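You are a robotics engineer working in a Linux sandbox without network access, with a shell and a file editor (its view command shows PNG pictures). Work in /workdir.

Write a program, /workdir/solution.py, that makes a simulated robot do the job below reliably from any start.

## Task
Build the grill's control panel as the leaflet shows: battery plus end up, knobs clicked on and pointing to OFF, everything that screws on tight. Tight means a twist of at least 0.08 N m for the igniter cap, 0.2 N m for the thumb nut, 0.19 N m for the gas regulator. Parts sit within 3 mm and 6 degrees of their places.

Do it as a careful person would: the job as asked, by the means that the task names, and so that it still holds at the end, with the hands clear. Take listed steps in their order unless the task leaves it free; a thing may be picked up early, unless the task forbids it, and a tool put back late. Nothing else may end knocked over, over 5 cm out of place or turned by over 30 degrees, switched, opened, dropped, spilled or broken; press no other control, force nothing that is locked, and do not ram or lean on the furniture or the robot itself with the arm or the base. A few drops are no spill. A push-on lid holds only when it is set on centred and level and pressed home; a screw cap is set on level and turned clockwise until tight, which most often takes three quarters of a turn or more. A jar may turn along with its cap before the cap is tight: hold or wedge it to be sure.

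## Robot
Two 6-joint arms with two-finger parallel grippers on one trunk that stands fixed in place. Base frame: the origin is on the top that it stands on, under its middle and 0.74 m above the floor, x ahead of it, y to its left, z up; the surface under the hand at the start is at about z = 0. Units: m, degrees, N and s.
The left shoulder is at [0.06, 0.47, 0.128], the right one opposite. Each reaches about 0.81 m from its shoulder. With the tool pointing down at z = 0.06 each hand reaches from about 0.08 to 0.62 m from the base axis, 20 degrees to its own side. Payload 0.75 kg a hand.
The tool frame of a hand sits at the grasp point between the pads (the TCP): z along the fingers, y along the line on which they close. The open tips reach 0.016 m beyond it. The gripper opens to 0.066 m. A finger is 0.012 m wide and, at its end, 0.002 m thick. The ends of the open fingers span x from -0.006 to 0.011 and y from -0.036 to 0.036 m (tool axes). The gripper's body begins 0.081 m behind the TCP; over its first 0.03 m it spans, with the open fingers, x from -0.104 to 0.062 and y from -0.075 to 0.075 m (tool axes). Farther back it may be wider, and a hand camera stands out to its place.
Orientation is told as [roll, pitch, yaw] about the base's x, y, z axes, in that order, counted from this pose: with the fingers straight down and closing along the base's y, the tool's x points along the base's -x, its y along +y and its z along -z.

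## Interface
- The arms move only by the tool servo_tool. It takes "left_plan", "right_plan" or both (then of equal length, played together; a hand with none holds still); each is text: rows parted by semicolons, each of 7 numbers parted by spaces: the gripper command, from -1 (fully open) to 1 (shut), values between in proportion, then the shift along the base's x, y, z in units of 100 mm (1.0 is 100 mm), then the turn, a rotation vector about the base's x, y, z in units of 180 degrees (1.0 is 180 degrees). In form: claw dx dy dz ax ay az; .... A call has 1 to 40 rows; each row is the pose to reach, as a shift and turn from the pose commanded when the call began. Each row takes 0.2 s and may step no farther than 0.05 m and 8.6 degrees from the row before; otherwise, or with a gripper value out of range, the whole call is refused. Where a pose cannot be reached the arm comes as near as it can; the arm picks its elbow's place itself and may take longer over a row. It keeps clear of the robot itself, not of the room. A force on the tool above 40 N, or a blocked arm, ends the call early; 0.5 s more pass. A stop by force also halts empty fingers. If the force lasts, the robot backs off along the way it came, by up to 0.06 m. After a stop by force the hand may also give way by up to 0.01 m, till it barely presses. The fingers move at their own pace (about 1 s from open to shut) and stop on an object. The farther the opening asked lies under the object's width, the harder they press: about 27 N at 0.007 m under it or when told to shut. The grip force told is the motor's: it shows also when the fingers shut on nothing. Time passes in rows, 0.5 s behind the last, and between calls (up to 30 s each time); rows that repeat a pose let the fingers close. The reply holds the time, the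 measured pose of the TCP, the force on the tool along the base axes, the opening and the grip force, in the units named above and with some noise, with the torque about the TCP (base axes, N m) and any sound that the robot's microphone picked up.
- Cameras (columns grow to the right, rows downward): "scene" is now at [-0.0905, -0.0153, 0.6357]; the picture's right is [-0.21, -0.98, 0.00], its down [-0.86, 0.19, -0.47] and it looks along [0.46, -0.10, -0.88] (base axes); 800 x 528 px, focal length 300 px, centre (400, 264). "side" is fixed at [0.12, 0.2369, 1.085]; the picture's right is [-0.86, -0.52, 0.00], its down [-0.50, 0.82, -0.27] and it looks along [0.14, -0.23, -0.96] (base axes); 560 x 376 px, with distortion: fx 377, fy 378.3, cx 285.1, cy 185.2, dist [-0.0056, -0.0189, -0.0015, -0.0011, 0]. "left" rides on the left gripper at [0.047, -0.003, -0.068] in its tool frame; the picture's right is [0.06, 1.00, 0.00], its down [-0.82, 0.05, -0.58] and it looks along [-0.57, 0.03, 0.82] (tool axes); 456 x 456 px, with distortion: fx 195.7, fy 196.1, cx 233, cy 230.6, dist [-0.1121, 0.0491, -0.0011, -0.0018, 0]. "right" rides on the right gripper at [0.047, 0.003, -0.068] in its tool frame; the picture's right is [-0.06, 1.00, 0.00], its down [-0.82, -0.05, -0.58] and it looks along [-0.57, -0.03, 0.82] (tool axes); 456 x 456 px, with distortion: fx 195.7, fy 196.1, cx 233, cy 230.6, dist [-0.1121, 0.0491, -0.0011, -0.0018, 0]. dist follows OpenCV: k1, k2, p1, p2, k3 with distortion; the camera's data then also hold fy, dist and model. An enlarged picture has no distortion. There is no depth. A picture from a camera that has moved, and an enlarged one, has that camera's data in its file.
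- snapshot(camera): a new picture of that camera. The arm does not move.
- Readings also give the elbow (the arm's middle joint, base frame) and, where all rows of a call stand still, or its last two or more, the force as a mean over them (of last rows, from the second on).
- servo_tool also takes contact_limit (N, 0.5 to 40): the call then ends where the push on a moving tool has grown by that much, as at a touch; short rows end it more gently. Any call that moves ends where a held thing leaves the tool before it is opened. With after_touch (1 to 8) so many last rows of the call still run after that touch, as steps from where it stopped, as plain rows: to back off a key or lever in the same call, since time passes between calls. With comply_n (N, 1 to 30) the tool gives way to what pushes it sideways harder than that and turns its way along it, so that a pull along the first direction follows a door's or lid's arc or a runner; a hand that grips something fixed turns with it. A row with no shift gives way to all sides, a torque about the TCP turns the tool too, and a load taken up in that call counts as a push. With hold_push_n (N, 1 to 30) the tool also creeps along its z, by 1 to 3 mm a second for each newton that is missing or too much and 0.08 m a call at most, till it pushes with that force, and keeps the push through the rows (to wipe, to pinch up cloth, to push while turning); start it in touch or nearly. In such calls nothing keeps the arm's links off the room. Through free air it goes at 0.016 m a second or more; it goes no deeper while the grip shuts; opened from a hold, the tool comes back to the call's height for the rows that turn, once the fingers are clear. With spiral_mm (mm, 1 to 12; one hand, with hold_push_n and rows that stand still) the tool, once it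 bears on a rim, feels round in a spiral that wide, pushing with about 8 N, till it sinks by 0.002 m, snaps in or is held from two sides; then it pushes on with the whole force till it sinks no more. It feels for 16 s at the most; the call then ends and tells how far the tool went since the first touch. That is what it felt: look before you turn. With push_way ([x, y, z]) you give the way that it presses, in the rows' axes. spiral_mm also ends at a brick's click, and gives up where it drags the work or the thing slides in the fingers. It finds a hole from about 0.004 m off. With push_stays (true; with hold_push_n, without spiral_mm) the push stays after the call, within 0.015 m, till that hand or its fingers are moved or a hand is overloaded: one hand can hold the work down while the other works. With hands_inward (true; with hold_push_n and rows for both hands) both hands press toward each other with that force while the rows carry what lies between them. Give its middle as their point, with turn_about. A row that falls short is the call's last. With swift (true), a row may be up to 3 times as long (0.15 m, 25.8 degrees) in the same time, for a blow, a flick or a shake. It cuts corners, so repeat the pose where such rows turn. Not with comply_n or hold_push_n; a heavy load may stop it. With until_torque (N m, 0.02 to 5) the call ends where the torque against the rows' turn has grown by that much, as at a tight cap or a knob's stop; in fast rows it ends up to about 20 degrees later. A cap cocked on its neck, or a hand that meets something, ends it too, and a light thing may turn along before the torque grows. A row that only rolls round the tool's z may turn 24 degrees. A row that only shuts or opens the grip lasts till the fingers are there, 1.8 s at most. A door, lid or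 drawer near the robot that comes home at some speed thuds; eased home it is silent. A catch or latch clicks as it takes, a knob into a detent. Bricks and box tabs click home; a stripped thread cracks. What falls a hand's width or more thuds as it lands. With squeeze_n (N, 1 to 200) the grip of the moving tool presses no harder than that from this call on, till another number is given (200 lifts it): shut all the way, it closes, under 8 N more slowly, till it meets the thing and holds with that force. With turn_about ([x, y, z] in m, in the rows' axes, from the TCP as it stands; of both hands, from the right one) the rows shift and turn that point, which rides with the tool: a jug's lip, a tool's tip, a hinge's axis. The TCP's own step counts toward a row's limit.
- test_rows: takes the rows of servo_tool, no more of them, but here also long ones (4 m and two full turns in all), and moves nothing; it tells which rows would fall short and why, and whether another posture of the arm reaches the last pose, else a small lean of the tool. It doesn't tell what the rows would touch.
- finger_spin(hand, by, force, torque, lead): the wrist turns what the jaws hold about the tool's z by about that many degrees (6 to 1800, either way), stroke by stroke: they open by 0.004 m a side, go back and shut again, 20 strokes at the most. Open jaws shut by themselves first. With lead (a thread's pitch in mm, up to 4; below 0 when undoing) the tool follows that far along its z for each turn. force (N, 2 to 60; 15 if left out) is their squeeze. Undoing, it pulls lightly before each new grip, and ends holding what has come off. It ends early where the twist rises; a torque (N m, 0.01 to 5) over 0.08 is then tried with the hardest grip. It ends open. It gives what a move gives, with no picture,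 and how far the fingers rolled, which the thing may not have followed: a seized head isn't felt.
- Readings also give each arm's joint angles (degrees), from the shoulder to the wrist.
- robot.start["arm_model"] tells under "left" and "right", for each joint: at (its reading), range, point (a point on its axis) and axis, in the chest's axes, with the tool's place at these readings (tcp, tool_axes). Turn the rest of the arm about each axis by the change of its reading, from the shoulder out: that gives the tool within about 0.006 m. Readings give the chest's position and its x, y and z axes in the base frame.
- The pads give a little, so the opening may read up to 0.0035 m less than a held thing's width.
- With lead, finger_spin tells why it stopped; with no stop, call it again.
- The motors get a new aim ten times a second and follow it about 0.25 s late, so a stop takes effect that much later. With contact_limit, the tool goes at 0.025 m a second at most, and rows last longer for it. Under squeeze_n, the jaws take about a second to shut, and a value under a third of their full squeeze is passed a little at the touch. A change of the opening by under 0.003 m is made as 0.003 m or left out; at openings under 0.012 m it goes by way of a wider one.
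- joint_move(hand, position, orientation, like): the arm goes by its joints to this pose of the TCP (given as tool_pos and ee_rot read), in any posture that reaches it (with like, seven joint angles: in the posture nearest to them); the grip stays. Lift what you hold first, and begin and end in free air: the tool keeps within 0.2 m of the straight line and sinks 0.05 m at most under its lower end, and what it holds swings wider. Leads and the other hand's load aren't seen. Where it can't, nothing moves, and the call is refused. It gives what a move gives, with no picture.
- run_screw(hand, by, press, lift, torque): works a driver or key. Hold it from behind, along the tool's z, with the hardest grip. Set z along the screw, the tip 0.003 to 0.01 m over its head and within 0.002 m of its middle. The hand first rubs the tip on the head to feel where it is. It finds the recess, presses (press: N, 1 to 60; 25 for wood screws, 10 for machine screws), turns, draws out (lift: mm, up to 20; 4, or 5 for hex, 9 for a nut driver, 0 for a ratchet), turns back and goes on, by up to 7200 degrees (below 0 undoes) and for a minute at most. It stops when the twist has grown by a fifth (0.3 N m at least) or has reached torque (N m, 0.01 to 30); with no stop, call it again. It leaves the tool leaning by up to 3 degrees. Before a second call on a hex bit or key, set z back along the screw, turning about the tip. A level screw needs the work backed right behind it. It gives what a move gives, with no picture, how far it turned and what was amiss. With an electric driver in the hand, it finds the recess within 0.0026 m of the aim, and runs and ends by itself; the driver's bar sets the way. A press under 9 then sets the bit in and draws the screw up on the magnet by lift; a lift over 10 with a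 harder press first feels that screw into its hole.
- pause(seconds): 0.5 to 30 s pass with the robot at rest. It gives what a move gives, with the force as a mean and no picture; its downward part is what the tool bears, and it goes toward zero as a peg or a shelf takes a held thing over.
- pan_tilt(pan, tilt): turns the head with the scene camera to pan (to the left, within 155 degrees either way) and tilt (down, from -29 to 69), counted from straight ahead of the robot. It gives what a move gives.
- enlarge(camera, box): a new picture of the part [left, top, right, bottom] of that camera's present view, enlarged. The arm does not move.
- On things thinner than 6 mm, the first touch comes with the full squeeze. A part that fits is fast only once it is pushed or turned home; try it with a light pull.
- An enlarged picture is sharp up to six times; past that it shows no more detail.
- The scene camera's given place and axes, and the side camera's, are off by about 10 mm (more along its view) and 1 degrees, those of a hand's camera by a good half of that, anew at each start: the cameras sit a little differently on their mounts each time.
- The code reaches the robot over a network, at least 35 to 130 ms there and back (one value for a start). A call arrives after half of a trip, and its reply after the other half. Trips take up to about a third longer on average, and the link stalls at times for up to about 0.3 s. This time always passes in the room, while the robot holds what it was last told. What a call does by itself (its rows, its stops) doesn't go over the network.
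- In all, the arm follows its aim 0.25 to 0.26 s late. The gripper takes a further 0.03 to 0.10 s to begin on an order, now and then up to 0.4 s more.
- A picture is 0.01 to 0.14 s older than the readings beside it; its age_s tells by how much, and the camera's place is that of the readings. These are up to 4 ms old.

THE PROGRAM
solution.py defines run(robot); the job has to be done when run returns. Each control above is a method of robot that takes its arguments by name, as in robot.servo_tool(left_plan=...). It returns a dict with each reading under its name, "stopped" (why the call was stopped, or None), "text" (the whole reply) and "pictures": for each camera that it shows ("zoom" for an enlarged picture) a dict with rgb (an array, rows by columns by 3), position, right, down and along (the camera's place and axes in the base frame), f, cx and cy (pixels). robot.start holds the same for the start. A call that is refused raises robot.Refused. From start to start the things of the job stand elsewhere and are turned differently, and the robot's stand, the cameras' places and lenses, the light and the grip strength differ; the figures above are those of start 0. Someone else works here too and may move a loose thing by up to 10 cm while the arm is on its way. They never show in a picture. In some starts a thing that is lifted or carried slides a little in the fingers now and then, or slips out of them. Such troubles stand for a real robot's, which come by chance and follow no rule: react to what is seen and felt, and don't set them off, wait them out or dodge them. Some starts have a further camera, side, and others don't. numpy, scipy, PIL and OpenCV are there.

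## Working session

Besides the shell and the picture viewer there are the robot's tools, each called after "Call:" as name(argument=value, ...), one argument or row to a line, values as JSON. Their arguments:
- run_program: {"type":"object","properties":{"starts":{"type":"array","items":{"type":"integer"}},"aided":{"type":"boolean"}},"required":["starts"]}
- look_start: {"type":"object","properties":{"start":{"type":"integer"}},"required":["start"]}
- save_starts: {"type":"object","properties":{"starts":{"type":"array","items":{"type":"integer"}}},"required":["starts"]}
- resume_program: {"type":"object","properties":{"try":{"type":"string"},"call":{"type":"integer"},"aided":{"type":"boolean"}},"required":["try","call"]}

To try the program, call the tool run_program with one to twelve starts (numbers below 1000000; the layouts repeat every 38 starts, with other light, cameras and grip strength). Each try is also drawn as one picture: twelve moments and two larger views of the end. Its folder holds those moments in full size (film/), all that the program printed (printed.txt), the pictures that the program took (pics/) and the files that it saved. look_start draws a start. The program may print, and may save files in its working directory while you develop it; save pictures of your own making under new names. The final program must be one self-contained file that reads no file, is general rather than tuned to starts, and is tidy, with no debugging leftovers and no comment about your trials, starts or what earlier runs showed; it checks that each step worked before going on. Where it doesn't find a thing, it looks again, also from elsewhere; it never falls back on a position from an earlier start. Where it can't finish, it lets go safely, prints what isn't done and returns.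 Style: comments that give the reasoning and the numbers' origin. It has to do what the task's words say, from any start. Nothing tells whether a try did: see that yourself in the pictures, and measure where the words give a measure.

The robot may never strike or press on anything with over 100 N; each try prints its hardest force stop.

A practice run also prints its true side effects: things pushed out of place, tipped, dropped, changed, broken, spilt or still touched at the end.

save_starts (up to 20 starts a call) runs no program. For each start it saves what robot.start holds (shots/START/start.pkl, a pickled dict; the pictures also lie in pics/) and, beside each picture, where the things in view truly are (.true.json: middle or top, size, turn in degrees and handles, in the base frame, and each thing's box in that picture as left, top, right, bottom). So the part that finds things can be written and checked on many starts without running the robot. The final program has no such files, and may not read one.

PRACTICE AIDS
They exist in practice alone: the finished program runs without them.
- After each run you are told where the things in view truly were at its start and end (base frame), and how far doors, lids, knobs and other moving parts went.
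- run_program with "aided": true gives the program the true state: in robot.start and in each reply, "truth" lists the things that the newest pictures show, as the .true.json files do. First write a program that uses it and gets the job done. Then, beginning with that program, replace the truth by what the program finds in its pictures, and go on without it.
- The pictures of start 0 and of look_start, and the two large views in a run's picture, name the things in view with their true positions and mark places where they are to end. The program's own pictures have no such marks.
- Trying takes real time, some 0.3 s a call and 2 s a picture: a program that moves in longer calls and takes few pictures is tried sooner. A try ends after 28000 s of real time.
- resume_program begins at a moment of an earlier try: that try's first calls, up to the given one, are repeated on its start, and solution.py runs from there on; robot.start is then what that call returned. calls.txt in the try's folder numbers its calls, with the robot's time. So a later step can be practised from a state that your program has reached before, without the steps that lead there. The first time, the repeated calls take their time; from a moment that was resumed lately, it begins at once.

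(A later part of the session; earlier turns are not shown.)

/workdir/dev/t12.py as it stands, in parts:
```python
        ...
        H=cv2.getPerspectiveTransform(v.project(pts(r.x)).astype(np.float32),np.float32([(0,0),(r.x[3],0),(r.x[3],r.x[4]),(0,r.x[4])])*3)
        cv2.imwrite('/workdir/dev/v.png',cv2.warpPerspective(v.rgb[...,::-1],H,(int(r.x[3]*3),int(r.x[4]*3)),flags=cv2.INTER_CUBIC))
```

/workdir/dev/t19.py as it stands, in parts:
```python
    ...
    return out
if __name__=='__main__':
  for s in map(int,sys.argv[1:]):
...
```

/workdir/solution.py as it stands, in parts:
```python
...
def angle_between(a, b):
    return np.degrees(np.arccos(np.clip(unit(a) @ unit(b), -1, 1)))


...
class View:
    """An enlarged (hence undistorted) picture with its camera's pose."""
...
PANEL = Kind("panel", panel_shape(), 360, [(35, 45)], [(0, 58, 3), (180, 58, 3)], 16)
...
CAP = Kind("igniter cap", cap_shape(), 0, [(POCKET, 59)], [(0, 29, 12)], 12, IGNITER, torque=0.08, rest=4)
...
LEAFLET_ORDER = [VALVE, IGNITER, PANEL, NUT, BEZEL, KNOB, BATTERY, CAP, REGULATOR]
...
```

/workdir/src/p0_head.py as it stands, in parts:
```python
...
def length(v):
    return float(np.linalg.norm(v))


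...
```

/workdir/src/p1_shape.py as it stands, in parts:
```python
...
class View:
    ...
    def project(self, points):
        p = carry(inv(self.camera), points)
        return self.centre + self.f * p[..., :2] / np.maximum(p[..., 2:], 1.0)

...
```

```bash
cd /workdir && cat src/p7_job.py dev/h.py dev/e_mess.py; cat dev/lg.sh dev/build.py; ls dev; cat dev/cfg.json
```

```text
# ---------------------------------------------------------------------------------------------
# Handling the parts
# ---------------------------------------------------------------------------------------------

LOOK_HEIGHT = 102.0         # a part's foot passes over the finished work at this height


class Job:
    def __init__(self, robot):
        self.robot = robot
        self.bench = Bench(robot)
        self.planner = Planner(self.bench)
        self.survey = Survey(self.bench)
        self.arm = self.grip = self.thing = None        # the hand at work, its grip and its part
        self.hold = self.gripped = None                 # the part's pose in the tool's frame: now, and at first

    def travel(self, arm, goal):
        load = None if self.hold is None else Shape().add(self.thing.kind.shape, self.hold)
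        # A way that ends a few millimetres short of its course is simply taken up again from there.
        if not arm.follow(self.planner.route(arm, arm.tool, goal, load, but=self.thing)):
            if arm.reply["stopped"]:
                raise Setback(f"the {arm.side} arm stopped: {arm.reply['stopped']}")
            arm.run(self.planner.route(arm, arm.tool, goal, load, but=self.thing))

    def park(self, arm):
        if length(gap(arm.tool, arm.rest)) > 30:
            self.travel(arm, arm.rest)

    # Looking

    def sight(self, reach):
        """Finds the part anew with the hand's camera, within reach of where it was."""
        thing, arm = self.thing, self.arm
        view = arm.look(carry(thing.T, thing.kind.shape.bounds(reach)), border=0.03)
        others = [arm.fingers()] + [(shape, T, 1) for shape, T in self.bench.scenery(but=thing)]
        found = locate(thing.kind.shape, [thing.T], view, reach, (8, 8, 2, 0.7, 0.7, 6), others)
        if found.support < 0.55:
            raise Setback(f"the {thing.kind.name} is not where it was")
        thing.T = found.T

    def sight_held(self):
        """Finds how the part sits in the fingers. All of this is reckoned in the tool's frame."""
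        arm, shape = self.arm, self.thing.kind.shape
        view = arm.look(carry(arm.tool @ self.hold, shape.bounds(8)), border=0.03)
        view.camera, fingers = arm.mount, [(fingers_shape(round(arm.width)), pose(), 1.5)]
        # A picture tells little along its line of sight, so the pose that it was gripped at weighs in.
        found = fit(shape, self.hold, [view], (0.7, 0.3, 0.7, 0.5, 0.5, 0.7), fingers, (8, 5, 3, 2), self.gripped)
        # Between flat pads it can only slide along them and pivot about the line on which they close.
        pivots = [pose(Z * 11, Y * angle) @ pose(Z * -11) @ self.hold for angle in range(-48, 49, 6)]
        slid = locate(shape, pivots, view, 12, (4, 0.5, 4, 0.7, 8, 0.7), fingers)
        if slid.support > found.support + 0.08 and abs(slid.T[1, 3]) < 2.5:
            found, self.gripped = slid, slid.T
        if found.support < 0.5:
            raise Setback(f"the {self.thing.kind.name} does not show in the fingers")
        self.hold = found.T

    def sight_work(self, seat):
        """The manifold's pose as the hand's camera sees it around a seat, and the picture."""
        arm, reach, expected = self.arm, max(70, self.thing.kind.radius + 20), self.bench.manifold
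        view = arm.look(carry(expected @ seat, corners((-reach, reach), (-45, 45), (-20, 30))), border=0.03)
        found = locate(self.bench.work, [expected], view, 10, (4, 4, 3, 0.4, 0.4, 0.7), self.in_the_way())
        if found.support < 0.45:
            raise Setback("the manifold is not where it was")
        return found.T, view

    def in_the_way(self):
        held = self.thing.T if self.hold is None else self.arm.tool @ self.hold
        return [self.arm.fingers(), (self.thing.kind.shape, held, 2)]

    def sight_seat(self, seat):
        """The pose that the part is to come to."""
        kind, mounted = self.thing.kind, self.bench.mounted
        work, _ = self.sight_work(seat)
        if kind.onto is None:
            return work @ seat
        # The part that it goes on has about a millimetre of play in its own seat.
        host = min((each for each in mounted if each.kind is kind.onto), key=lambda each: length(gap(each.T, seat)[:2]))
        view = self.arm.look(carry(work @ host.T, host.kind.shape.bounds(8)), border=0.03)
        others = [(each.kind.shape, work @ each.T, 0.5) for each in mounted if each is not host]
        found = fit(host.kind.shape, work @ host.T, [view], (1, 1, 0.3, 0.3, 0.3, 0.3), self.in_the_way() + others)
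        top = carry(found.T, Z * host.kind.height)
        return shifted(work @ seat, (top - carry(work @ seat, Z * (top - (work @ seat)[:3, 3])[2])) * (1, 1, 0))

    # Taking and setting down

    def pick(self, grip, thing, T):
        self.arm, self.grip, self.thing = grip.arm, grip, thing
        arm, thing.T = grip.arm, T
        arm.grip(grip.opening)
        self.travel(arm, shifted(T @ grip.G, Z * (grip.clear + 8)))
        self.sight(20)
        arm.go(shifted(thing.T @ grip.G, Z * grip.clear), within=2)
        arm.go(shifted(thing.T @ grip.G, Z * 5), stride=15)
        self.sight(6)
        arm.go(thing.T @ grip.G, within=1)
        arm.grip(0)
        self.hold = inv(arm.tool) @ thing.T
        self.hold[1, 3] = 0         # the fingers centre it
        self.gripped = self.hold
        if abs(arm.width - grip.width) > 5:
            raise Setback(f"the fingers closed to {arm.width:.0f} mm on the {thing.kind.name}")
        arm.go(shifted(arm.tool, Z * 10), stride=10)
        # Above its foot plate the arm's base stands out farther than it looks, to about 110 mm.
        outward = (thing.T[:3, 3] - arm.shoulder) * (1, 1, 0)
        short = 122 + min(thing.kind.radius, 30) - length(outward)
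        if short > 0:
            arm.go(shifted(arm.tool, unit(outward) * short + Z * 3), stride=10)
        self.sight_held()

    def release(self):
        """Opens the fingers and lifts them off the part."""
        arm, grip = self.arm, self.grip
        arm.relax()
        self.thing.T, self.hold = arm.tool @ self.hold, None
        arm.grip(min(grip.width + 10, OPEN))
        arm.go(arm.within_reach(shifted(arm.tool, Z * grip.clear)), stride=15)

    def set_down(self, T):
        arm = self.arm
        self.travel(arm, shifted(T, Z * 15) @ inv(self.hold))
        self.sight_held()
        arm.go(shifted(T, Z * 5) @ inv(self.hold))
        arm.go(shifted(T, Z * -2.5) @ inv(self.hold), stride=4, pressing=True)
        self.release()
        self.sight(10)

    # Mounting

    def align(self, seat):
        """Brings the part to just above the mouth of its seat; returns the seat's pose."""
        arm, kind = self.arm, self.thing.kind
        over = shifted(self.bench.manifold @ seat, Z * (LOOK_HEIGHT - seat[2, 3])) @ inv(self.hold)
        # The part would hide its seat, so the look is taken with the part held aside.
        if kind is PANEL:
            aside = 60 * over[:3, 1] * np.sign(over[:3, 1] @ (arm.shoulder - over[:3, 3]))
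        else:
            aside = -(kind.radius + 10) * unit(over[:3, 0] * (1, 1, 0))
        self.travel(arm, arm.within_reach(shifted(over, aside)))
        self.sight_held()
        place = self.sight_seat(seat)

        def tool_at(height):
            return arm.within_reach(shifted(place, Z * (kind.mouth + height)) @ inv(self.hold))

        top = tool_at(max(LOOK_HEIGHT - seat[2, 3] - kind.mouth, 9))
        arm.run(np.vstack([arm.line(arm.tool, top), arm.line(top, tool_at(9))]), stride=20)
        self.sight_held()
        for attempt in range(6):
            # Coming from above, all joints already lean on their friction the way they will go on.
            arm.run(np.vstack([arm.line(arm.tool, tool_at(9)), arm.line(tool_at(9), tool_at(3))]), stride=6)
            miss = gap(arm.tool @ self.hold, place)
            if length(miss[:2]) + abs(np.radians(miss[5])) * kind.radius * bool(kind.period) < 0.6 + 0.15 * attempt:
                break
        return place

    def height_over(self, place):
        return (self.arm.tool @ self.hold - place)[2, 3]

    def lower(self, place):
        """Lowers the part toward its place; returns how far it stands then above where it should rest."""
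        arm, kind = self.arm, self.thing.kind
        height, rest = kind.mouth, kind.rest
        # The arm gives about 1 mm to each newton, so an aim 9 mm below the part presses gently.
        for height in np.maximum(np.arange(height - 9, rest - 13, -9), rest - 4):
            arm.go(shifted(place, Z * height) @ inv(self.hold), stride=4, pressing=True)
            if self.height_over(place) > height + 6:
                break
        return self.height_over(place) - rest

    def regrip(self, place, roll):
        """Lets go of a part on its thread, rolls the hand and takes hold again with the roll axis on the thread's."""
        arm = self.arm
        arm.relax()
        arm.grip(self.grip.width + 9)
        arm.roll(roll)
        arm.go(pose(place[:3, 3] + Z * (self.grip.G[2, 3] + 1), arm.tool[:3, :3]), within=1)
        arm.grip(0)

    def tighten(self, place, roll):
        """Turns on in small steps, from a fresh grip; returns the highest twist that was felt."""
        arm, twists = self.arm, [0.0]
        self.regrip(place, roll)
        while len(twists) < 8 and max(twists) < self.thing.kind.torque + 0.11:
            arm.roll(arm.read[5] + arm.lag[5] + 3, turn=2)
            twists.append(arm.reply[arm.side + "_torque"][2])
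        return twists

    def screw(self, place):
        arm, kind = self.arm, self.thing.kind
        for _ in range(12):
            if not arm.roll(168, turn=kind.pace, until_torque=0.08):
                twists = []
                for roll in (0, 20, -25, 35, -10):
                    twists.append(max(self.tighten(place, roll)))
                    if sum(twist > kind.torque + 0.1 for twist in twists) == 2:
                        return
                if max(twists) > kind.torque + 0.07:
                    return
            self.regrip(place, -168)
        raise Setback(f"the {kind.name} does not come tight")

    def mount(self, T):
        arm, thing, kind = self.arm, self.thing, self.thing.kind
        seat = inv(self.bench.manifold) @ T
        place = self.align(seat)
        if self.lower(place) > 2.5:
            arm.relax()
            arm.push(10, spiral_mm=3)
        if kind.torque:
            self.screw(place)
        elif kind.clicks:
            arm.relax()
            arm.push(20)
        self.release()
        work, view = self.sight_work(seat)
        found = fit(kind.shape, work @ seat, [view], (1.5, 1.5, 0.5, 0.5, 0.5, 4),
                    [arm.fingers(), (self.bench.work, work, 0.5)])
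        self.bench.loose.remove(thing)
        thing.T = inv(work) @ found.T
        self.bench.mounted.append(thing)
        self.bench.work = Shape().add(self.bench.work, pose()).add(kind.shape, thing.T)

    def fill(self, kind, seat):
        while True:
            things = [thing for thing in self.bench.loose if thing.kind is kind]
            if not things:
                raise Setback(f"no {kind.name} is to be seen")
            thing, (cost, grip, start, end, final) = min(((thing, self.planner.plan(thing, seat)) for thing in things),
                                                         key=lambda each: each[1][0])
            if not np.isfinite(cost):
                raise Setback(f"no hand can take the {kind.name}")
            self.park(self.bench.arms[grip.arm.side == "left"])
            if not (grip.arm.can_take(start @ grip.G) and grip.arm.can_take(end @ grip.G)):
                continue
            self.pick(grip, thing, start)
            if final:
                return self.mount(end)
            self.set_down(end)

    def prepare(self):
        self.bench.calibrate()
        self.bench.spot_leaflet()
        self.survey.run()

    def recover(self):
        """Lets go, clears the view and takes stock anew."""
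        arm = self.arm
        if self.hold is not None:
            self.release()
        for arm in self.bench.arms:
            self.park(arm)
        self.bench.check_manifold()
        self.survey.run()

    def run(self):
        self.prepare()
        setbacks = 0
        while len(self.bench.mounted) < len(STEPS):
            try:
                self.fill(*STEPS[len(self.bench.mounted)])
            except Setback:
                setbacks += 1
                if setbacks > 2 or self.hold is not None:
                    raise
                self.recover()
        for arm in self.bench.arms:
            self.park(arm)
# dev harness: logs to log.txt, keeps fitted views in views/, prints a short summary
import os,sys,time,pickle,traceback,json
np.set_printoptions(precision=1,suppress=True,linewidth=200)
_log=open('log.txt','w'); os.makedirs('views',exist_ok=True); _S=dict(n=0,calls=0,truth={},job=None,last=None,cmd={},depth=0)
_NAME={'gas valve':'valve','knob bezel':'bezel','burner knob':'knob','thumb nut':'thumb nut','spark igniter':'igniter','igniter battery':'battery','front panel':'panel','igniter cap':'igniter cap','gas regulator':'regulator','gas manifold':'manifold'}
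_CFG=json.load(open('/workdir/dev/cfg.json'))
def L(*a):
  if a: print(f"[{_S['calls']}]",*[round(x,2) if isinstance(x,float) else x for x in a],file=_log,flush=True)
def _read(r,s): return pose(1000*np.array(r[s+'_tool_pos']),euler('xyz',r[s+'_ee_rot'])@FINGERS_DOWN)
class _Rob:
    def __init__(s,r,start): s.r=r; s.start=start; s.Refused=r.Refused
    def __getattr__(s,n):
        f=getattr(s.r,n)
        def call(**k):
            _S['calls']+=1; r=f(**k); _S['last']=r
            if r.get('truth'): _S['truth']=r['truth']
            std=('time_s','left_','right_','chest','head','text','pictures','stopped','truth')
            ex={a:str(b)[:150] for a,b in r.items() if not a.startswith(std) and 'joints allow' not in a}
            if r.get('stopped') or (ex and n not in('enlarge','snapshot') and 'every row is in reach' not in ex) or n=='finger_spin': L('  !',n,{a:b for a,b in k.items() if 'plan' not in a},str(r.get('stopped'))[16:80],ex)
            for sd in ('left','right'):
                if n=='servo_tool' and sd+'_plan' in k:
                    row=np.array(k[sd+'_plan'].split(';')[-1].split(),float)[1:]*np.repeat((100,180),3)
                    c=_S['cmd'][sd]=moved(_S['cmd'].get(sd,_read(s.start,sd)),row)
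                    L('   c',sd[0],k[sd+'_plan'].count(';')+1,'at',_read(r,sd)[:3,3],'cmd-read',gap(_read(r,sd),c),'F',np.array(r[sd+'_ft_force']),'w',r[sd+'_width']*1000,'el',r[sd+'_joint angles'][3])
            return r
        return call
def _true(name,near):
    c=[t for t in _S['truth'] if _NAME.get(t['name'])==name]
    if not c: return None
    return min(c,key=lambda t:length(np.array(t['centre'][:2])*1000-near[:2]))
def _rel():
    j=_S['job']; th=j.thing
    if th is None: return ''
    T=th.T if j.hold is None else j.arm.tool@j.hold
    if th in j.bench.mounted: T=j.bench.manifold@T
    t=_true(th.kind.name,T[:3,3]); m=_true('manifold',T[:3,3])
    if not t: return ''
    M=pose((m['centre'][0]*1000,m['centre'][1]*1000,0),Z*m['yaw']) if m else j.bench.manifold
    return f"TRUE {carry(inv(M),np.array(t['centre'])*1000)} foot {t['foot_top_z'][0]*1000:.0f} yaw {wrap(t['yaw']-yaw_of(M)):.0f} tilt {t['tilt']}"
def _keep(who,shape,guess,view,f,others):
    _S['n']+=1; L(f'   v{_S["n"]} {who} sup',f.support,f.count,'moved',gap(guess,f.T))
    p,t,_=view.outline(shape,f.T,others); px,n=view.across(f.T,p,t) if len(p) else (np.zeros((0,2)),)*2
    ok=np.zeros(0,bool)
    if len(p): off,cl=view.find_edges(px,n,2); ok=(abs(off)<1.6)&(cl>.25)
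    j=_S['job']; hand=j.arm and j.arm.tool
    cv2.imwrite(f'views/{_S["n"]}.jpg',view.rgb[...,::-1],[cv2.IMWRITE_JPEG_QUALITY,93])
    pickle.dump(dict(who=who,px=px.astype(np.float32),ok=ok,T=f.T,guess=guess,camera=view.camera,f=view.f,cx=view.centre[0]+.5,cy=view.centre[1]+.5,kind=j.thing and j.thing.kind.name,tool=hand,width=j.arm and j.arm.width,sup=f.support,
        mounted=[(t.kind.name,t.T) for t in j.bench.mounted]),open(f'views/{_S["n"]}.pkl','wb'))
_locate,_fit=locate,fit
_QUIET=('identify','calibrate','find_camera','<genexpr>','<listcomp>','<lambda>')
def locate(shape,guesses,view,reach,spread,others=(),**k):
    f=_locate(shape,guesses,view,reach,spread,others,**k); who=sys._getframe(1).f_code.co_name
    if who not in _QUIET: _keep(who,shape,guesses[0],view,f,others)
    return f
def fit(shape,T,views,spread,others=(),*a,**k):
    f=_fit(shape,T,views,spread,others,*a,**k); who=sys._getframe(1).f_code.co_name
    if who not in _QUIET: _keep(who,shape,T,views[0],f,others)
    return f
def _wrap(cls,name,before=None,after=None):
    f=getattr(cls,name)
    def g(s,*a,**k):
        if before: L(*before(s,*a,**k))
        r=f(s,*a,**k)
        if after: L(*(after(s,r,*a,**k) or ()))
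        return r
    setattr(cls,name,g)
def _force(j): return np.array(j.arm.reply[j.arm.side+'_ft_force'])
_KINDS={k.name:k for k in LEAFLET_ORDER+[STAND]}
def _save(j):
    b=j.bench; st={k:v for k,v in j.robot.start.items()}
    pickle.dump(dict(start=st,calls=_S['calls'],cmd=_S['cmd'],manifold=b.manifold,leaflet=b.leaflet,loose=[(t.kind.name,t.T) for t in b.loose],mounted=[(t.kind.name,t.T) for t in b.mounted],
      arms=[{k:getattr(a,k) for k in('lag','error','claw','read','width','mount')} for a in b.arms],head=(b.head.told,b.head.mount),wood=getattr(j.survey,'wood',None)),open(f'state{len(b.mounted)}.pkl','wb'))
    return ('STATE',len(b.mounted),'t',_S['last'].get('time_s'))
def _load(robot,path):
    d=pickle.load(open(path,'rb')); j=Job(_Rob(robot,d['start'])); b=j.bench; _S.update(calls=d['calls'],cmd=d['cmd'])
    b.manifold,b.leaflet=d['manifold'],d['leaflet']; b.loose=[Thing(_KINDS[n],T) for n,T in d['loose']]; b.mounted=[Thing(_KINDS[n],T) for n,T in d['mounted']]
    for t in b.mounted: b.work=Shape().add(b.work,pose()).add(t.kind.shape,t.T)
    for a,v in zip(b.arms,d['arms']): a.__dict__.update(v)
    b.head.told,b.head.mount=d['head']; j.prepare=lambda:None
    return j
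_wrap(Job,'pick',lambda s,g,t,T:('PICK',t.kind.name,g.arm.side,'tilt',g.tilt,'w',g.width,T[:2,3],'q',g.arm.joints(T@g.G)),lambda s,r,g,t,T:(' picked w',s.arm.width,'F',s.arm.squeeze,'hold-nominal',gap(inv(g.G),s.hold)))
_wrap(Job,'set_down',lambda s,T:('SETDOWN',T[:2,3]),lambda s,r,T:(' set',gap(T,s.thing.T)))
_wrap(Job,'align',lambda s,seat:(' ALIGN',seat[:3,3],'q',s.arm.joints(s.bench.manifold@seat@inv(s.hold))),lambda s,r,seat:(' aligned',gap(r,s.arm.tool@s.hold),'hold-nominal',gap(inv(s.grip.G),s.hold),_rel()))
_wrap(Job,'lower',None,lambda s,r,p,*a:(' lowered',r,gap(p,s.arm.tool@s.hold),'F',_force(s)))
_wrap(Arm,'push',None,lambda s,r,f,**k:(' pushed z',s.tool[2,3],'F',_force(_S['job'])))
_wrap(Arm,'roll',None,lambda s,r,to,**k:('  roll',r,s.read[5],'z',s.tool[2,3],'w',s.width,'tq',s.reply[s.side+'_torque'][2],_rel()) if k.get('until_torque') else None)
_wrap(Job,'tighten',None,lambda s,r,p,roll:('  tighten',r,'w',s.arm.width,'walk',gap(p,s.arm.tool)[:2],_rel()))
_wrap(Job,'mount',None,lambda s,r,T:(' MOUNTED',s.thing.kind.name,gap(inv(s.bench.manifold)@T,s.thing.T),_rel()))
_wrap(Job,'fill',None,lambda s,r,*a:_save(s))
_wrap(Job,'prepare',None,lambda s,r,*a:_save(s))
_wrap(Survey,'run',None,lambda s,r:('SURVEY',[(t.kind.name,*t.T[:2,3].round().astype(int).tolist()) for t in s.bench.loose]))
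_init=Setback.__init__
def _sb(s,m): _init(s,m); L('SETBACK',m); print('!',_S['calls'],m)
Setback.__init__=_sb
def _slide(j):
    t=_true(j.thing.kind.name,(j.arm.tool@j.hold)[:3,3])
    return (carry(inv(j.arm.tool),np.array(t['centre'])*1000)-carry(j.hold,j.thing.kind.shape.bounds().mean(0)),t['tilt']) if t else ''
_wrap(Job,'sight_held',None,lambda s,r:('   held',gap(inv(s.grip.G),s.hold),'w',s.arm.width,'true-est',*_slide(s)))
def run(robot):
    j=_S['job']=_load(robot,_CFG['resume']) if robot.start.get('time_s')!=0 else Job(_Rob(robot,robot.start)); t0=time.process_time(); w0=time.time()
    try: j.run()
    except Exception: L(traceback.format_exc()); print(traceback.format_exc().splitlines()[-1])
    print('mounted',len(j.bench.mounted),'cpu',round(time.process_time()-t0),'wall',round(time.time()-w0))
def run(robot):
    j=_S['job']=Job(_Rob(robot,robot.start)); j.prepare(); b=j.bench; rng=np.random.default_rng(int(abs(b.manifold[1,3])*10)); data=[]
    todo=[t for t in b.loose if t.kind not in (PANEL,STAND)]; rng.shuffle(todo)
    for th in todo[:11]:
        try:
            cost,g,A,B,fin=j.planner.plan(th,th.kind.seats[0]); a=g.arm; j.park(b.arms[a.side=='left'])
            if not np.isfinite(cost) or not a.can_take(A@g.G): continue
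            j.pick(g,th,A)
            cl=j.planner.cloud(but=th); best=None
            for k in range(300):
                at=np.array([rng.uniform(150,520),rng.uniform(-480,480),0]); T=hand_pose(at+Z*140,rng.uniform(0,360),rng.choice([-1,1])*rng.uniform(35,60))
                if a.leeway(T)<8 or a.base_room(T)<30: continue
                room=np.linalg.norm(cl[:,:2]-at[:2],axis=1).min()
                if best is None or room>best[0]: best=room,T
            j.travel(a,best[1]); a.grip(60); j.hold=None; robot.pause(seconds=2)
            a.grip(60); t=_true(th.kind.name,best[1][:3,3]); c=np.array(t['centre'])*1000 if t else best[1][:3,3]*(1,1,0)
            th.T=pose(c*(1,1,0)); views=[]
            for tilt in (0,35):
                Ts=[hand_pose(c*(1,1,0)+Z*85,y,tilt) for y in range(0,360,30)]; T=max(Ts,key=lambda T:min(a.leeway(T),20)+rng.uniform(0,5)+min(a.base_room(T),0))
                if a.leeway(T)<2: continue
                j.travel(a,T); v=a.look(c+corners(*[(-45,45)]*3),0.03); views.append((v.rgb,v.camera,v.f,v.centre,a.tool,a.width))
            j.park(a); v=b.head.look(c+corners((-50,50),(-50,50),(-35,35))); views.append((v.rgb,v.camera,v.f,v.centre,None,None))
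            t=_true(th.kind.name,c); data.append((th.kind.name,t,views)); L('DROPPED',th.kind.name,t and (t['centre'],t['tilt'],t['yaw'],t['foot_top_z']))
        except Setback:
            if j.hold is not None: j.arm.grip(60); j.hold=None
            j.arm.go(shifted(j.arm.tool,Z*40))
    for a in b.arms: j.park(a)
    pickle.dump(data,open('data.pkl','wb')); L(*_save(j)); print([(d[0][:3],d[1] and d[1]['tilt']) for d in data])
#!/bin/bash
# lg.sh RUNPREFIX [from] [to] : the log without the single fits
awk -v a=${2:-0} -v b=${3:-99999} '{n=substr($1,2)+0} /^\[/{on=(n>=a&&n<=b)} on' /workdir/runs/$1*/log.txt | grep -Ev "${V:- v[0-9]+ | c [lr] }" | grep -v SURVEY | sed 's/  */ /g' | cut -c1-${W:-330}
# usage: build.py [experiment.py]  -> solution.py
import sys,glob
src=''.join(open(f).read() for f in sorted(glob.glob('/workdir/src/p*.py')))
for f in sys.argv[1:]: src+='\n\n'+open(f).read()
open('/workdir/solution.py','w').write(src); compile(src,'solution.py','exec'); print(len(src.splitlines()),'lines')
P.pkl
__pycache__
allparts.py
build.py
cal.pkl
cfg.json
e_base.py
e_base2.py
e_cal.py
e_fric.py
e_lag.py
e_map.py
e_mess.py
e_nut.py
e_piv.py
e_survey.py
ed.py
fing.pkl
geo_cal.py
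geo_cal2.py
geo_fing.py
geo_fing2.py
geo_man.py
geo_man2.py
geo_parts.py
geo_roll.py
h.py
lay.py
lg.sh
lib0.py
m0.png
m12.png
m16.png
m4.png
m8.png
man.pkl
mont.py
p2_backup.py
p2_backup2.py
parts.pkl
plot.py
refit.py
roll.pkl
showd.py
sv.py
t1.py
t10.py
t11.py
t12.py
t13.py
t14.py
t15.py
t16.py
t17.py
t18.py
t19.py
t2.py
t20.py
t21.py
t21b.py
t21c.py
t22.py
t3.py
t4.py
t5.py
t6.py
t7.py
t8.py
t9.py
v.png
v2.png
vt.py
zoomfits.pkl
{"resume":"/workdir/runs/031_start0/state9.pkl"}
```

```bash
cd /workdir && for s in 4 6 8; do echo == $s; n=$(grep -n "held thing" runs/034_start$s/log.txt | head -1 | cut -d: -f1); sed -n "$((n-7)),$((n+3))p" runs/034_start$s/log.txt | sed 's/  */ /g' | cut -c1-260; done; grep -c "held thing" runs/035*/log.txt; grep -h "SETBACK" runs/035*/log.txt
```

```text
== 4
[124] c l 1 at [269.7 499.9 31.8] cmd-read [ 2.3 -0.7 -3.9 -0.8 0.2 -0.3] F [0.4 0.4 6.3] w 21.2 el 145.0
[125] c l 4 at [268.8 499.1 40.8] cmd-read [ 7.2 0.4 2. -0.7 -1.1 0.1] F [-1.1 -1.3 -4.9] w 21.2 el 144.3
[126] v17 sight_held sup 0.94 292 moved [-0.4 0.1 0.4 0. -0.1 -0.3]
[126] v18 sight_held sup 0.94 292 moved [15.3 0.1 4.6 0.1 47.9 -0.3]
[126] held [-0.2 0.1 -0.8 -0.2 -0.1 -0. ] w 21.2 true-est [-3.8 2.9 1.7] 0
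[126] picked w 21.2 F 33.1 hold-nominal [-0.2 0.1 -0.8 -0.2 -0.1 -0. ]
[126] ALIGN [ 5. -0. 20.] q [ -55.5 17.6 101.2 0.1 60.9 -144.5]
[127] ! servo_tool {} (left hand): the held thing left the tool; the commanded pose i {}
[127] c l 13 at [291.3 476.2 150.6] cmd-read [ 7.2 -306. -19.2 -1.5 -1.3 -10.6] F [ 1.4 -1. 0.7] w 0.0 el 127.0
[127] SETBACK the left arm stopped: stopped in row 4 (left hand): the held thing left the tool; the commanded pose is now the measured one
[127] Traceback (most recent call last):
== 6
[718] c l 1 at [95.4 26.4 61.5] cmd-read [ 7.8 -8.1 9.4 -45.8 -11.2 -77.1] F [-1.6 4.1 -0.4] w 12.6 el 93.2
[719] c l 4 at [95.5 27.2 68.5] cmd-read [ 8.5 -9.4 21.3 -46.4 -12.2 -77.4] F [ 0.2 -1.2 -5.8] w 12.6 el 92.8
[720] v180 sight_held sup 0.79 174 moved [ 0.1 0.1 0.1 -0.1 -0. 0.1]
[720] v181 sight_held sup 0.79 173 moved [41.3 0.2 -6.7 -0.3 47.9 0. ]
[720] held [ 0.5 0.1 -0.1 -0.2 0.1 -0.1] w 12.6 true-est [-3. 0.5 2.9] 0
[720] picked w 12.6 F 27.9 hold-nominal [ 0.5 0.1 -0.1 -0.2 0.1 -0.1]
[720] ALIGN [133. 0. 30.] q [-67.9 43.6 54. -5. 52.6 9.6]
[721] ! servo_tool {} (left hand): the held thing left the tool; the commanded pose i {}
[721] c l 17 at [120.9 0.5 179.2] cmd-read [ 182.8 -153.8 -0.4 -21.9 -38.2 -2.7] F [-0.7 1. -0.6] w 0.0 el 74.5
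[721] SETBACK the left arm stopped: stopped in row 5 (left hand): the held thing left the tool; the commanded pose is now the measured one
[721] Traceback (most recent call last):
== 8
[109] c l 1 at [376.7 204.7 33.8] cmd-read [ 2. -1.6 -6.5 1. -0.6 -0.2] F [ 3.8 -3.5 4.4] w 21.1 el 86.6
[110] c l 5 at [375.8 205.7 41.1] cmd-read [ 5.8 -5. 7.4 -0.6 -2.6 -0.2] F [-0.1 0. -7.1] w 21.1 el 85.6
[111] v17 sight_held sup 0.81 257 moved [ 0. 0.1 0.2 0.1 -0.1 -0. ]
[111] v18 sight_held sup 0.82 257 moved [13.4 0.1 8.8 0.1 48. 0.1]
[111] held [-0. 0.1 -1.9 0.1 -0.2 -0.1] w 21.1 true-est [2.3 1.6 3. ] 1
[111] picked w 21.1 F 32.8 hold-nominal [-0. 0.1 -1.9 0.1 -0.2 -0.1]
[111] ALIGN [ 5. 0. 20.] q [ -59.5 51.3 43.6 -8.8 72.5 -145.1]
[112] ! servo_tool {} (left hand): the held thing left the tool; the commanded pose i {}
[112] c l 22 at [381.1 190.5 150.2] cmd-read [ -28.3 -225.2 -3.9 0.5 2. 120.6] F [ 8.1 -6.3 1.9] w 0.0 el 71.7
[112] SETBACK the left arm stopped: stopped in row 5 (left hand): the held thing left the tool; the commanded pose is now the measured one
[112] Traceback (most recent call last):
runs/035_start10/log.txt:0
runs/035_start11/log.txt:0
runs/035_start13/log.txt:0
runs/035_start14/log.txt:2
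runs/035_start17/log.txt:0
runs/035_start9/log.txt:0
[209] SETBACK the left arm stopped: stopped in row 4 (left hand): the held thing left the tool; the commanded pose is now the measured one
[189] SETBACK the thumb nut is not where it was
[291] SETBACK the bezel is not where it was
```

```bash
cd /workdir && python3 dev/build.py && cat > dev/t23.py <<'E'
import sys; sys.path.insert(0,'/workdir')
from solution import *
import pickle,glob
np.set_printoptions(precision=2,suppress=True,linewidth=200)
com={'valve':(0,.9,15.7),'igniter':(0,0,19),'thumb nut':(0,0,8.4),'bezel':(0,0,9.3),'knob':(0,0,11),'battery':(0,0,24),'igniter cap':(0,0,15.5),'regulator':(0,0,27)}
for k in LEAFLET_ORDER:
    if k is PANEL: continue
    P=np.vstack([k.shape.edges[:,:3]]+k.shape.hulls); h=ConvexHull(P); c=np.array(com[k.name],float)
    E=h.equations; d=-(E[:,:3]@c+E[:,3]); out={}
    for e,di in zip(E,d):
        foot=c+e[:3]*di
        if (E[:,:3]@foot+E[:,3]).max()<0.03:
            tilt=angle_between(e[:3],-Z); az=np.degrees(np.arctan2(e[1],e[0]))
            out.setdefault((round(tilt/3)*3, 0 if not k.period or tilt<2 or tilt>178 else round(az/10)*10%k.period),(round(tilt,1),e[:3].round(2),round(di,1)))
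    print(k.name); [print('   ',a,b) for a,b in sorted(out.items())]
for f in sorted(glob.glob('runs/035*/data.pkl')):
    print(f,[(n[:3],t and (t['tilt'],round(t['centre'][2]*1000))) for n,t,v in pickle.load(open(f,'rb'))])
E
OMP_NUM_THREADS=1 python3 dev/t23.py
```

```text
1571 lines
valve
    (0, 0) (np.float64(0.0), array([-0., -0., -1.]), np.float64(15.0))
    (45, 50) (np.float64(46.0), array([ 0.47,  0.55, -0.7 ]), np.float64(20.3))
    (45, 130) (np.float64(45.8), array([-0.47,  0.55, -0.7 ]), np.float64(20.3))
    (90, 0) (np.float64(90.0), array([ 1., -0., -0.]), np.float64(10.8))
    (90, 180) (np.float64(90.0), array([-1.,  0.,  0.]), np.float64(10.8))
    (90, 270) (np.float64(90.0), array([ 0., -1., -0.]), np.float64(10.7))
    (180, 0) (np.float64(180.0), array([0., 0., 1.]), np.float64(46.3))
igniter
    (0, 0) (np.float64(0.0), array([-0.,  0., -1.]), np.float64(18.2))
    (90, 0) (np.float64(90.0), array([-1.,  0.,  0.]), np.float64(15.2))
    (90, 90) (np.float64(90.0), array([ 0., -1., -0.]), np.float64(12.0))
    (180, 0) (np.float64(180.0), array([-0.,  0.,  1.]), np.float64(32.4))
thumb nut
    (0, 0) (np.float64(0.0), array([ 0.,  0., -1.]), np.float64(8.4))
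    (51, 0) (np.float64(49.9), array([ 0.76, -0.03, -0.64]), np.float64(11.9))
    (90, 0) (np.float64(90.0), array([ 1.  ,  0.04, -0.  ]), np.float64(12.1))
    (180, 0) (np.float64(180.0), array([-0.,  0.,  1.]), np.float64(5.9))
bezel
    (0, 0) (np.float64(0.0), array([ 0.,  0., -1.]), np.float64(9.3))
    (90, 0) (np.float64(90.0), array([ 1.  , -0.02,  0.  ]), np.float64(21.1))
    (180, 0) (np.float64(180.0), array([-0.,  0.,  1.]), np.float64(4.6))
knob
    (0, 0) (np.float64(0.0), array([ 0.,  0., -1.]), np.float64(11.0))
    (93, 80) (np.float64(93.9), array([0.16, 0.98, 0.07]), np.float64(16.5))
    (93, 90) (np.float64(93.8), array([0.04, 1.  , 0.07]), np.float64(16.6))
    (93, 100) (np.float64(94.4), array([-0.25,  0.96,  0.08]), np.float64(16.5))
    (99, 250) (np.float64(98.3), array([-0.42, -0.9 ,  0.14]), np.float64(16.1))
    (99, 260) (np.float64(98.3), array([-0.19, -0.97,  0.14]), np.float64(16.1))
    (99, 270) (np.float64(100.5), array([-0.  , -0.98,  0.18]), np.float64(15.9))
    (99, 280) (np.float64(98.2), array([ 0.22, -0.97,  0.14]), np.float64(16.1))
    (99, 290) (np.float64(98.0), array([ 0.33, -0.93,  0.14]), np.float64(16.1))
    (129, 0) (np.float64(127.5), array([ 0.79, -0.  ,  0.61]), np.float64(11.0))
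    (129, 180) (np.float64(127.5), array([-0.79,  0.  ,  0.61]), np.float64(11.0))
    (168, 220) (np.float64(168.9), array([-0.15, -0.13,  0.98]), np.float64(14.4))
    (168, 320) (np.float64(168.9), array([ 0.15, -0.13,  0.98]), np.float64(14.4))
    (171, 270) (np.float64(171.0), array([ 0.  , -0.16,  0.99]), np.float64(14.3))
battery
    (0, 0) (np.float64(0.0), array([ 0.,  0., -1.]), np.float64(24.0))
    (90, 0) (np.float64(90.0), array([ 1.  ,  0.07, -0.  ]), np.float64(6.8))
    (180, 0) (np.float64(180.0), array([-0., -0.,  1.]), np.float64(26.0))
igniter cap
    (0, 0) (np.float64(0.0), array([ 0.,  0., -1.]), np.float64(13.1))
    (90, 0) (np.float64(90.0), array([ 0.93, -0.37,  0.  ]), np.float64(14.4))
    (144, 0) (np.float64(143.8), array([0.58, 0.1 , 0.81]), np.float64(16.2))
    (180, 0) (np.float64(180.0), array([-0.,  0.,  1.]), np.float64(13.5))
regulator
    (0, 0) (np.float64(0.0), array([ 0.,  0., -1.]), np.float64(27.0))
    (63, 0) (np.float64(62.4), array([ 0.89,  0.02, -0.46]), np.float64(23.2))
    (90, 0) (np.float64(90.0), array([ 1.  , -0.02, -0.  ]), np.float64(23.0))
    (120, 0) (np.float64(118.5), array([ 0.86, -0.18,  0.48]), np.float64(23.6))
    (180, 0) (np.float64(180.0), array([-0.,  0.,  1.]), np.float64(26.5))
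runs/035_start10/data.pkl [('bez', (0, 7)), ('reg', None), ('bez', (180, 7)), ('val', (90, 12)), ('thu', (42, 10)), ('kno', (0, 13)), ('val', (90, 12)), ('ign', (90, 16)), ('kno', (119, 12)), ('thu', (0, 8)), ('ign', (180, 15))]
runs/035_start11/data.pkl [('bez', (0, 7)), ('val', (90, 12)), ('thu', (180, 8)), ('bat', (90, 7)), ('reg', None), ('val', (90, 18)), ('ign', (90, 13)), ('thu', (0, 8)), ('kno', (180, 13)), ('bez', (156, 15)), ('kno', (119, 12))]
runs/035_start13/data.pkl [('ign', (90, 15)), ('thu', (180, 8)), ('ign', (90, 13)), ('kno', (0, 13)), ('thu', (180, 8)), ('kno', (0, 13)), ('val', (0, 31)), ('bez', (180, 7)), ('bez', (0, 7)), ('bez', (180, 7)), ('val', (90, 18))]
runs/035_start14/data.pkl [('reg', None), ('thu', (90, 13)), ('kno', (119, 12)), ('bez', (0, 7)), ('bat', (90, 7)), ('thu', (0, 8)), ('kno', (0, 13)), ('ign', (90, 16)), ('val', (90, 12)), ('bez', (180, 7))]
runs/035_start17/data.pkl [('bez', (180, 7)), ('val', (90, 18)), ('ign', (90, 13)), ('bez', (0, 7)), ('kno', (119, 12)), ('val', (0, 31)), ('ign', (0, 15)), ('bat', (90, 7)), ('kno', (180, 13)), ('val', (90, 12))]
runs/035_start9/data.pkl [('val', (0, 31)), ('kno', (0, 13)), ('kno', (0, 13)), ('val', (90, 12)), ('ign', (90, 15)), ('val', (0, 31)), ('bez', (0, 7)), ('ign', (90, 16)), ('kno', (42, 21)), ('thu', (180, 8))]
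```

```bash
cd /workdir && cat > dev/t24.py <<'E'
import sys,time; sys.path.insert(0,'/workdir')
from solution import *
import pickle,glob
np.set_printoptions(precision=2,suppress=True,linewidth=200)
K={k.name:k for k in LEAFLET_ORDER}
def mk(v): return View(dict(rgb=v[0],f=v[2],cx=v[3][0]+.5,cy=v[3][1]+.5),v[1])
def samples():
    for f in sorted(glob.glob('/workdir/runs/035*/data.pkl')):
        st=pickle.load(open(f.replace('data','state0'),'rb'))
        for n,t,vs in pickle.load(open(f,'rb')): yield f.split('/')[-2][9:],st,K[n],t,vs
if __name__=='__main__':
    S=list(samples()); ims=[]
    for s,st,k,t,vs in S:
        if t is None or t['tilt']>5 and (k.name,t['tilt']) not in [(x[2].name,x[3] and x[3]['tilt']) for x in S[:S.index((s,st,k,t,vs))] ] :
            for v in (vs[0],vs[-1]):
                im=cv2.resize(v[0],(190,190) if v[4] is not None else (288,190),interpolation=cv2.INTER_AREA)
                im=im[:,(im.shape[1]-190)//2:][:,:190].copy(); cv2.putText(im,f"{s} {k.name[:5]} {t and t['tilt']}",(2,12),0,.45,(255,255,0),1); ims.append(im)
    while len(ims)%8: ims.append(ims[0]*0)
    cv2.imwrite('/workdir/dev/v.png',np.vstack([np.hstack(ims[i:i+8]) for i in range(0,len(ims),8)])[...,::-1])
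    print([t for s,st,k,t,vs in S if k is CAP and t and t['tilt']==0][:1])
E
sed -i 's/S\[:S.index((s,st,k,t,vs))\]/S[:i]/; s/for s,st,k,t,vs in S:$/for i,(s,st,k,t,vs) in enumerate(S):/' dev/t24.py; OMP_NUM_THREADS=1 python3 dev/t24.py
```

```text
[{'name': 'igniter cap', 'centre': [0.445, -0.46, 0.015], 'size': [0.029, 0.029, 0.029], 'yaw': -3.0, 'tilt': 0, 'foot_top_z': [0.0, 0.029]}]
```

View /workdir/dev/v.png

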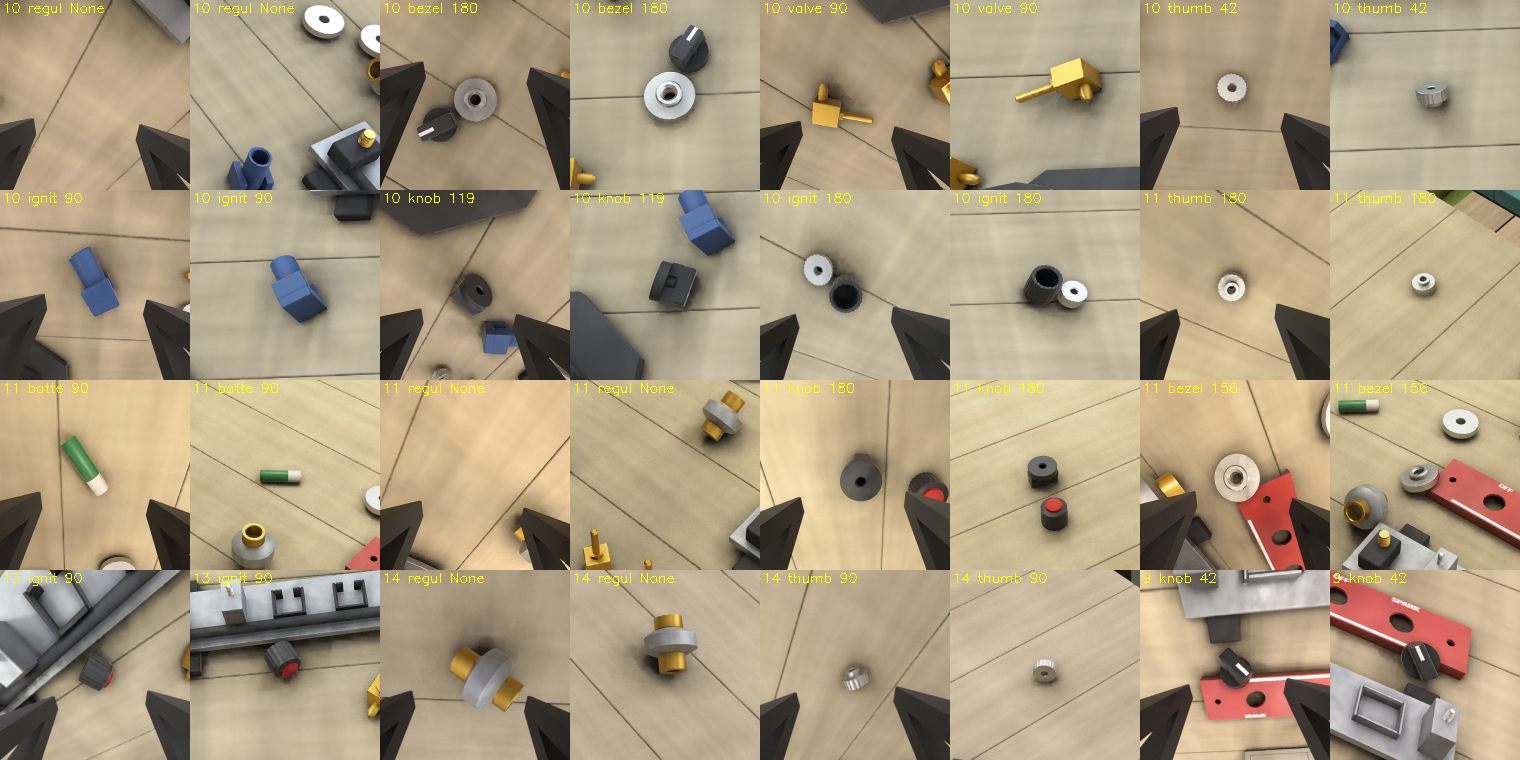

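```bash
cd /workdir && cat > dev/t25.py <<'E'
from t24 import *
S=list(samples()); want=[('10','igniter cap',180),('11','knob',180),('11','thumb nut',180),('10','bezel',180),('10','igniter',90),('10','knob',119),('14','regulator',None),('11','regulator',None),('13','igniter cap',90),('11','igniter',90),('14','igniter',90),('17','igniter',90)]
ims=[]
for s,n,tl in want:
    for ss,st,k,t,vs in S:
        if ss==s and k.name==n and (t and t['tilt'])==tl:
            for v in (vs[1],vs[-1]):
                im=v[0]; h,w=im.shape[:2]; c=np.array(t['centre'])*1000 if t else None
                u=mk(v).project(c).astype(int) if t else np.array([w//2,h//2]); r=int(34*v[2]/length(v[1][:3,3]-c)) if t else h//2
                im=cv2.getRectSubPix(im,(2*r,2*r),(float(u[0]),float(u[1]))); im=(255*(im/255.)**.7).astype(np.uint8); ims.append(cv2.resize(im,(250,250),interpolation=cv2.INTER_CUBIC))
            break
while len(ims)%6: ims.append(ims[0]*0)
cv2.imwrite('/workdir/dev/v.png',np.vstack([np.hstack(ims[i:i+6]) for i in range(0,len(ims),6)])[...,::-1])
E
cd dev; OMP_NUM_THREADS=1 python3 t25.py
```

```text
Traceback (most recent call last):
  File "/workdir/dev/t25.py", line 7, in <module>
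    for v in (vs[1],vs[-1]):
              ~~^^^
IndexError: list index out of range
```

View /workdir/dev/v.png

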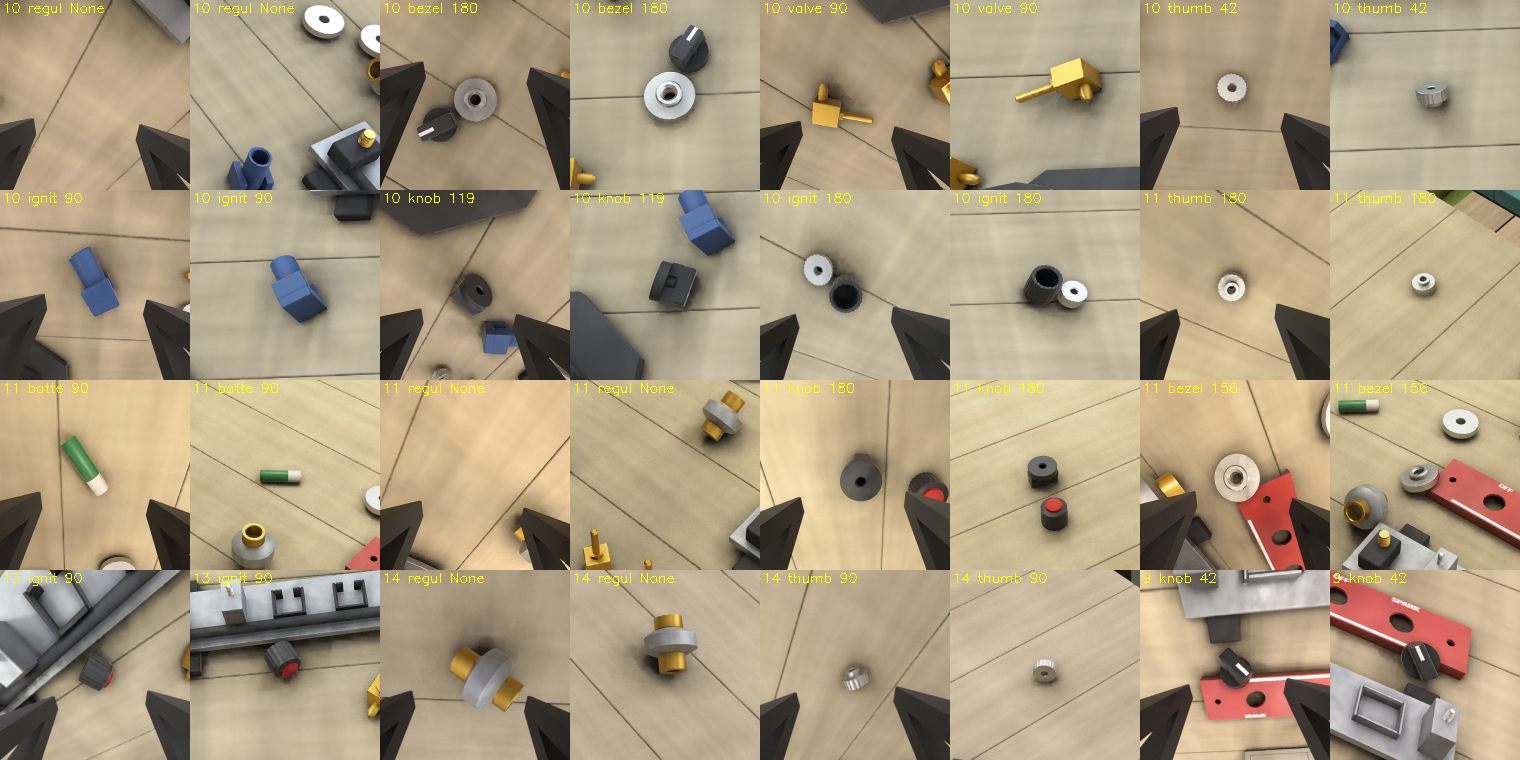

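```bash
cd /workdir/dev; sed -i 's/for v in (vs\[1\],vs\[-1\])/for v in vs[-2:]/' t25.py; OMP_NUM_THREADS=1 python3 t25.py && echo ok
```

```text
ok
```

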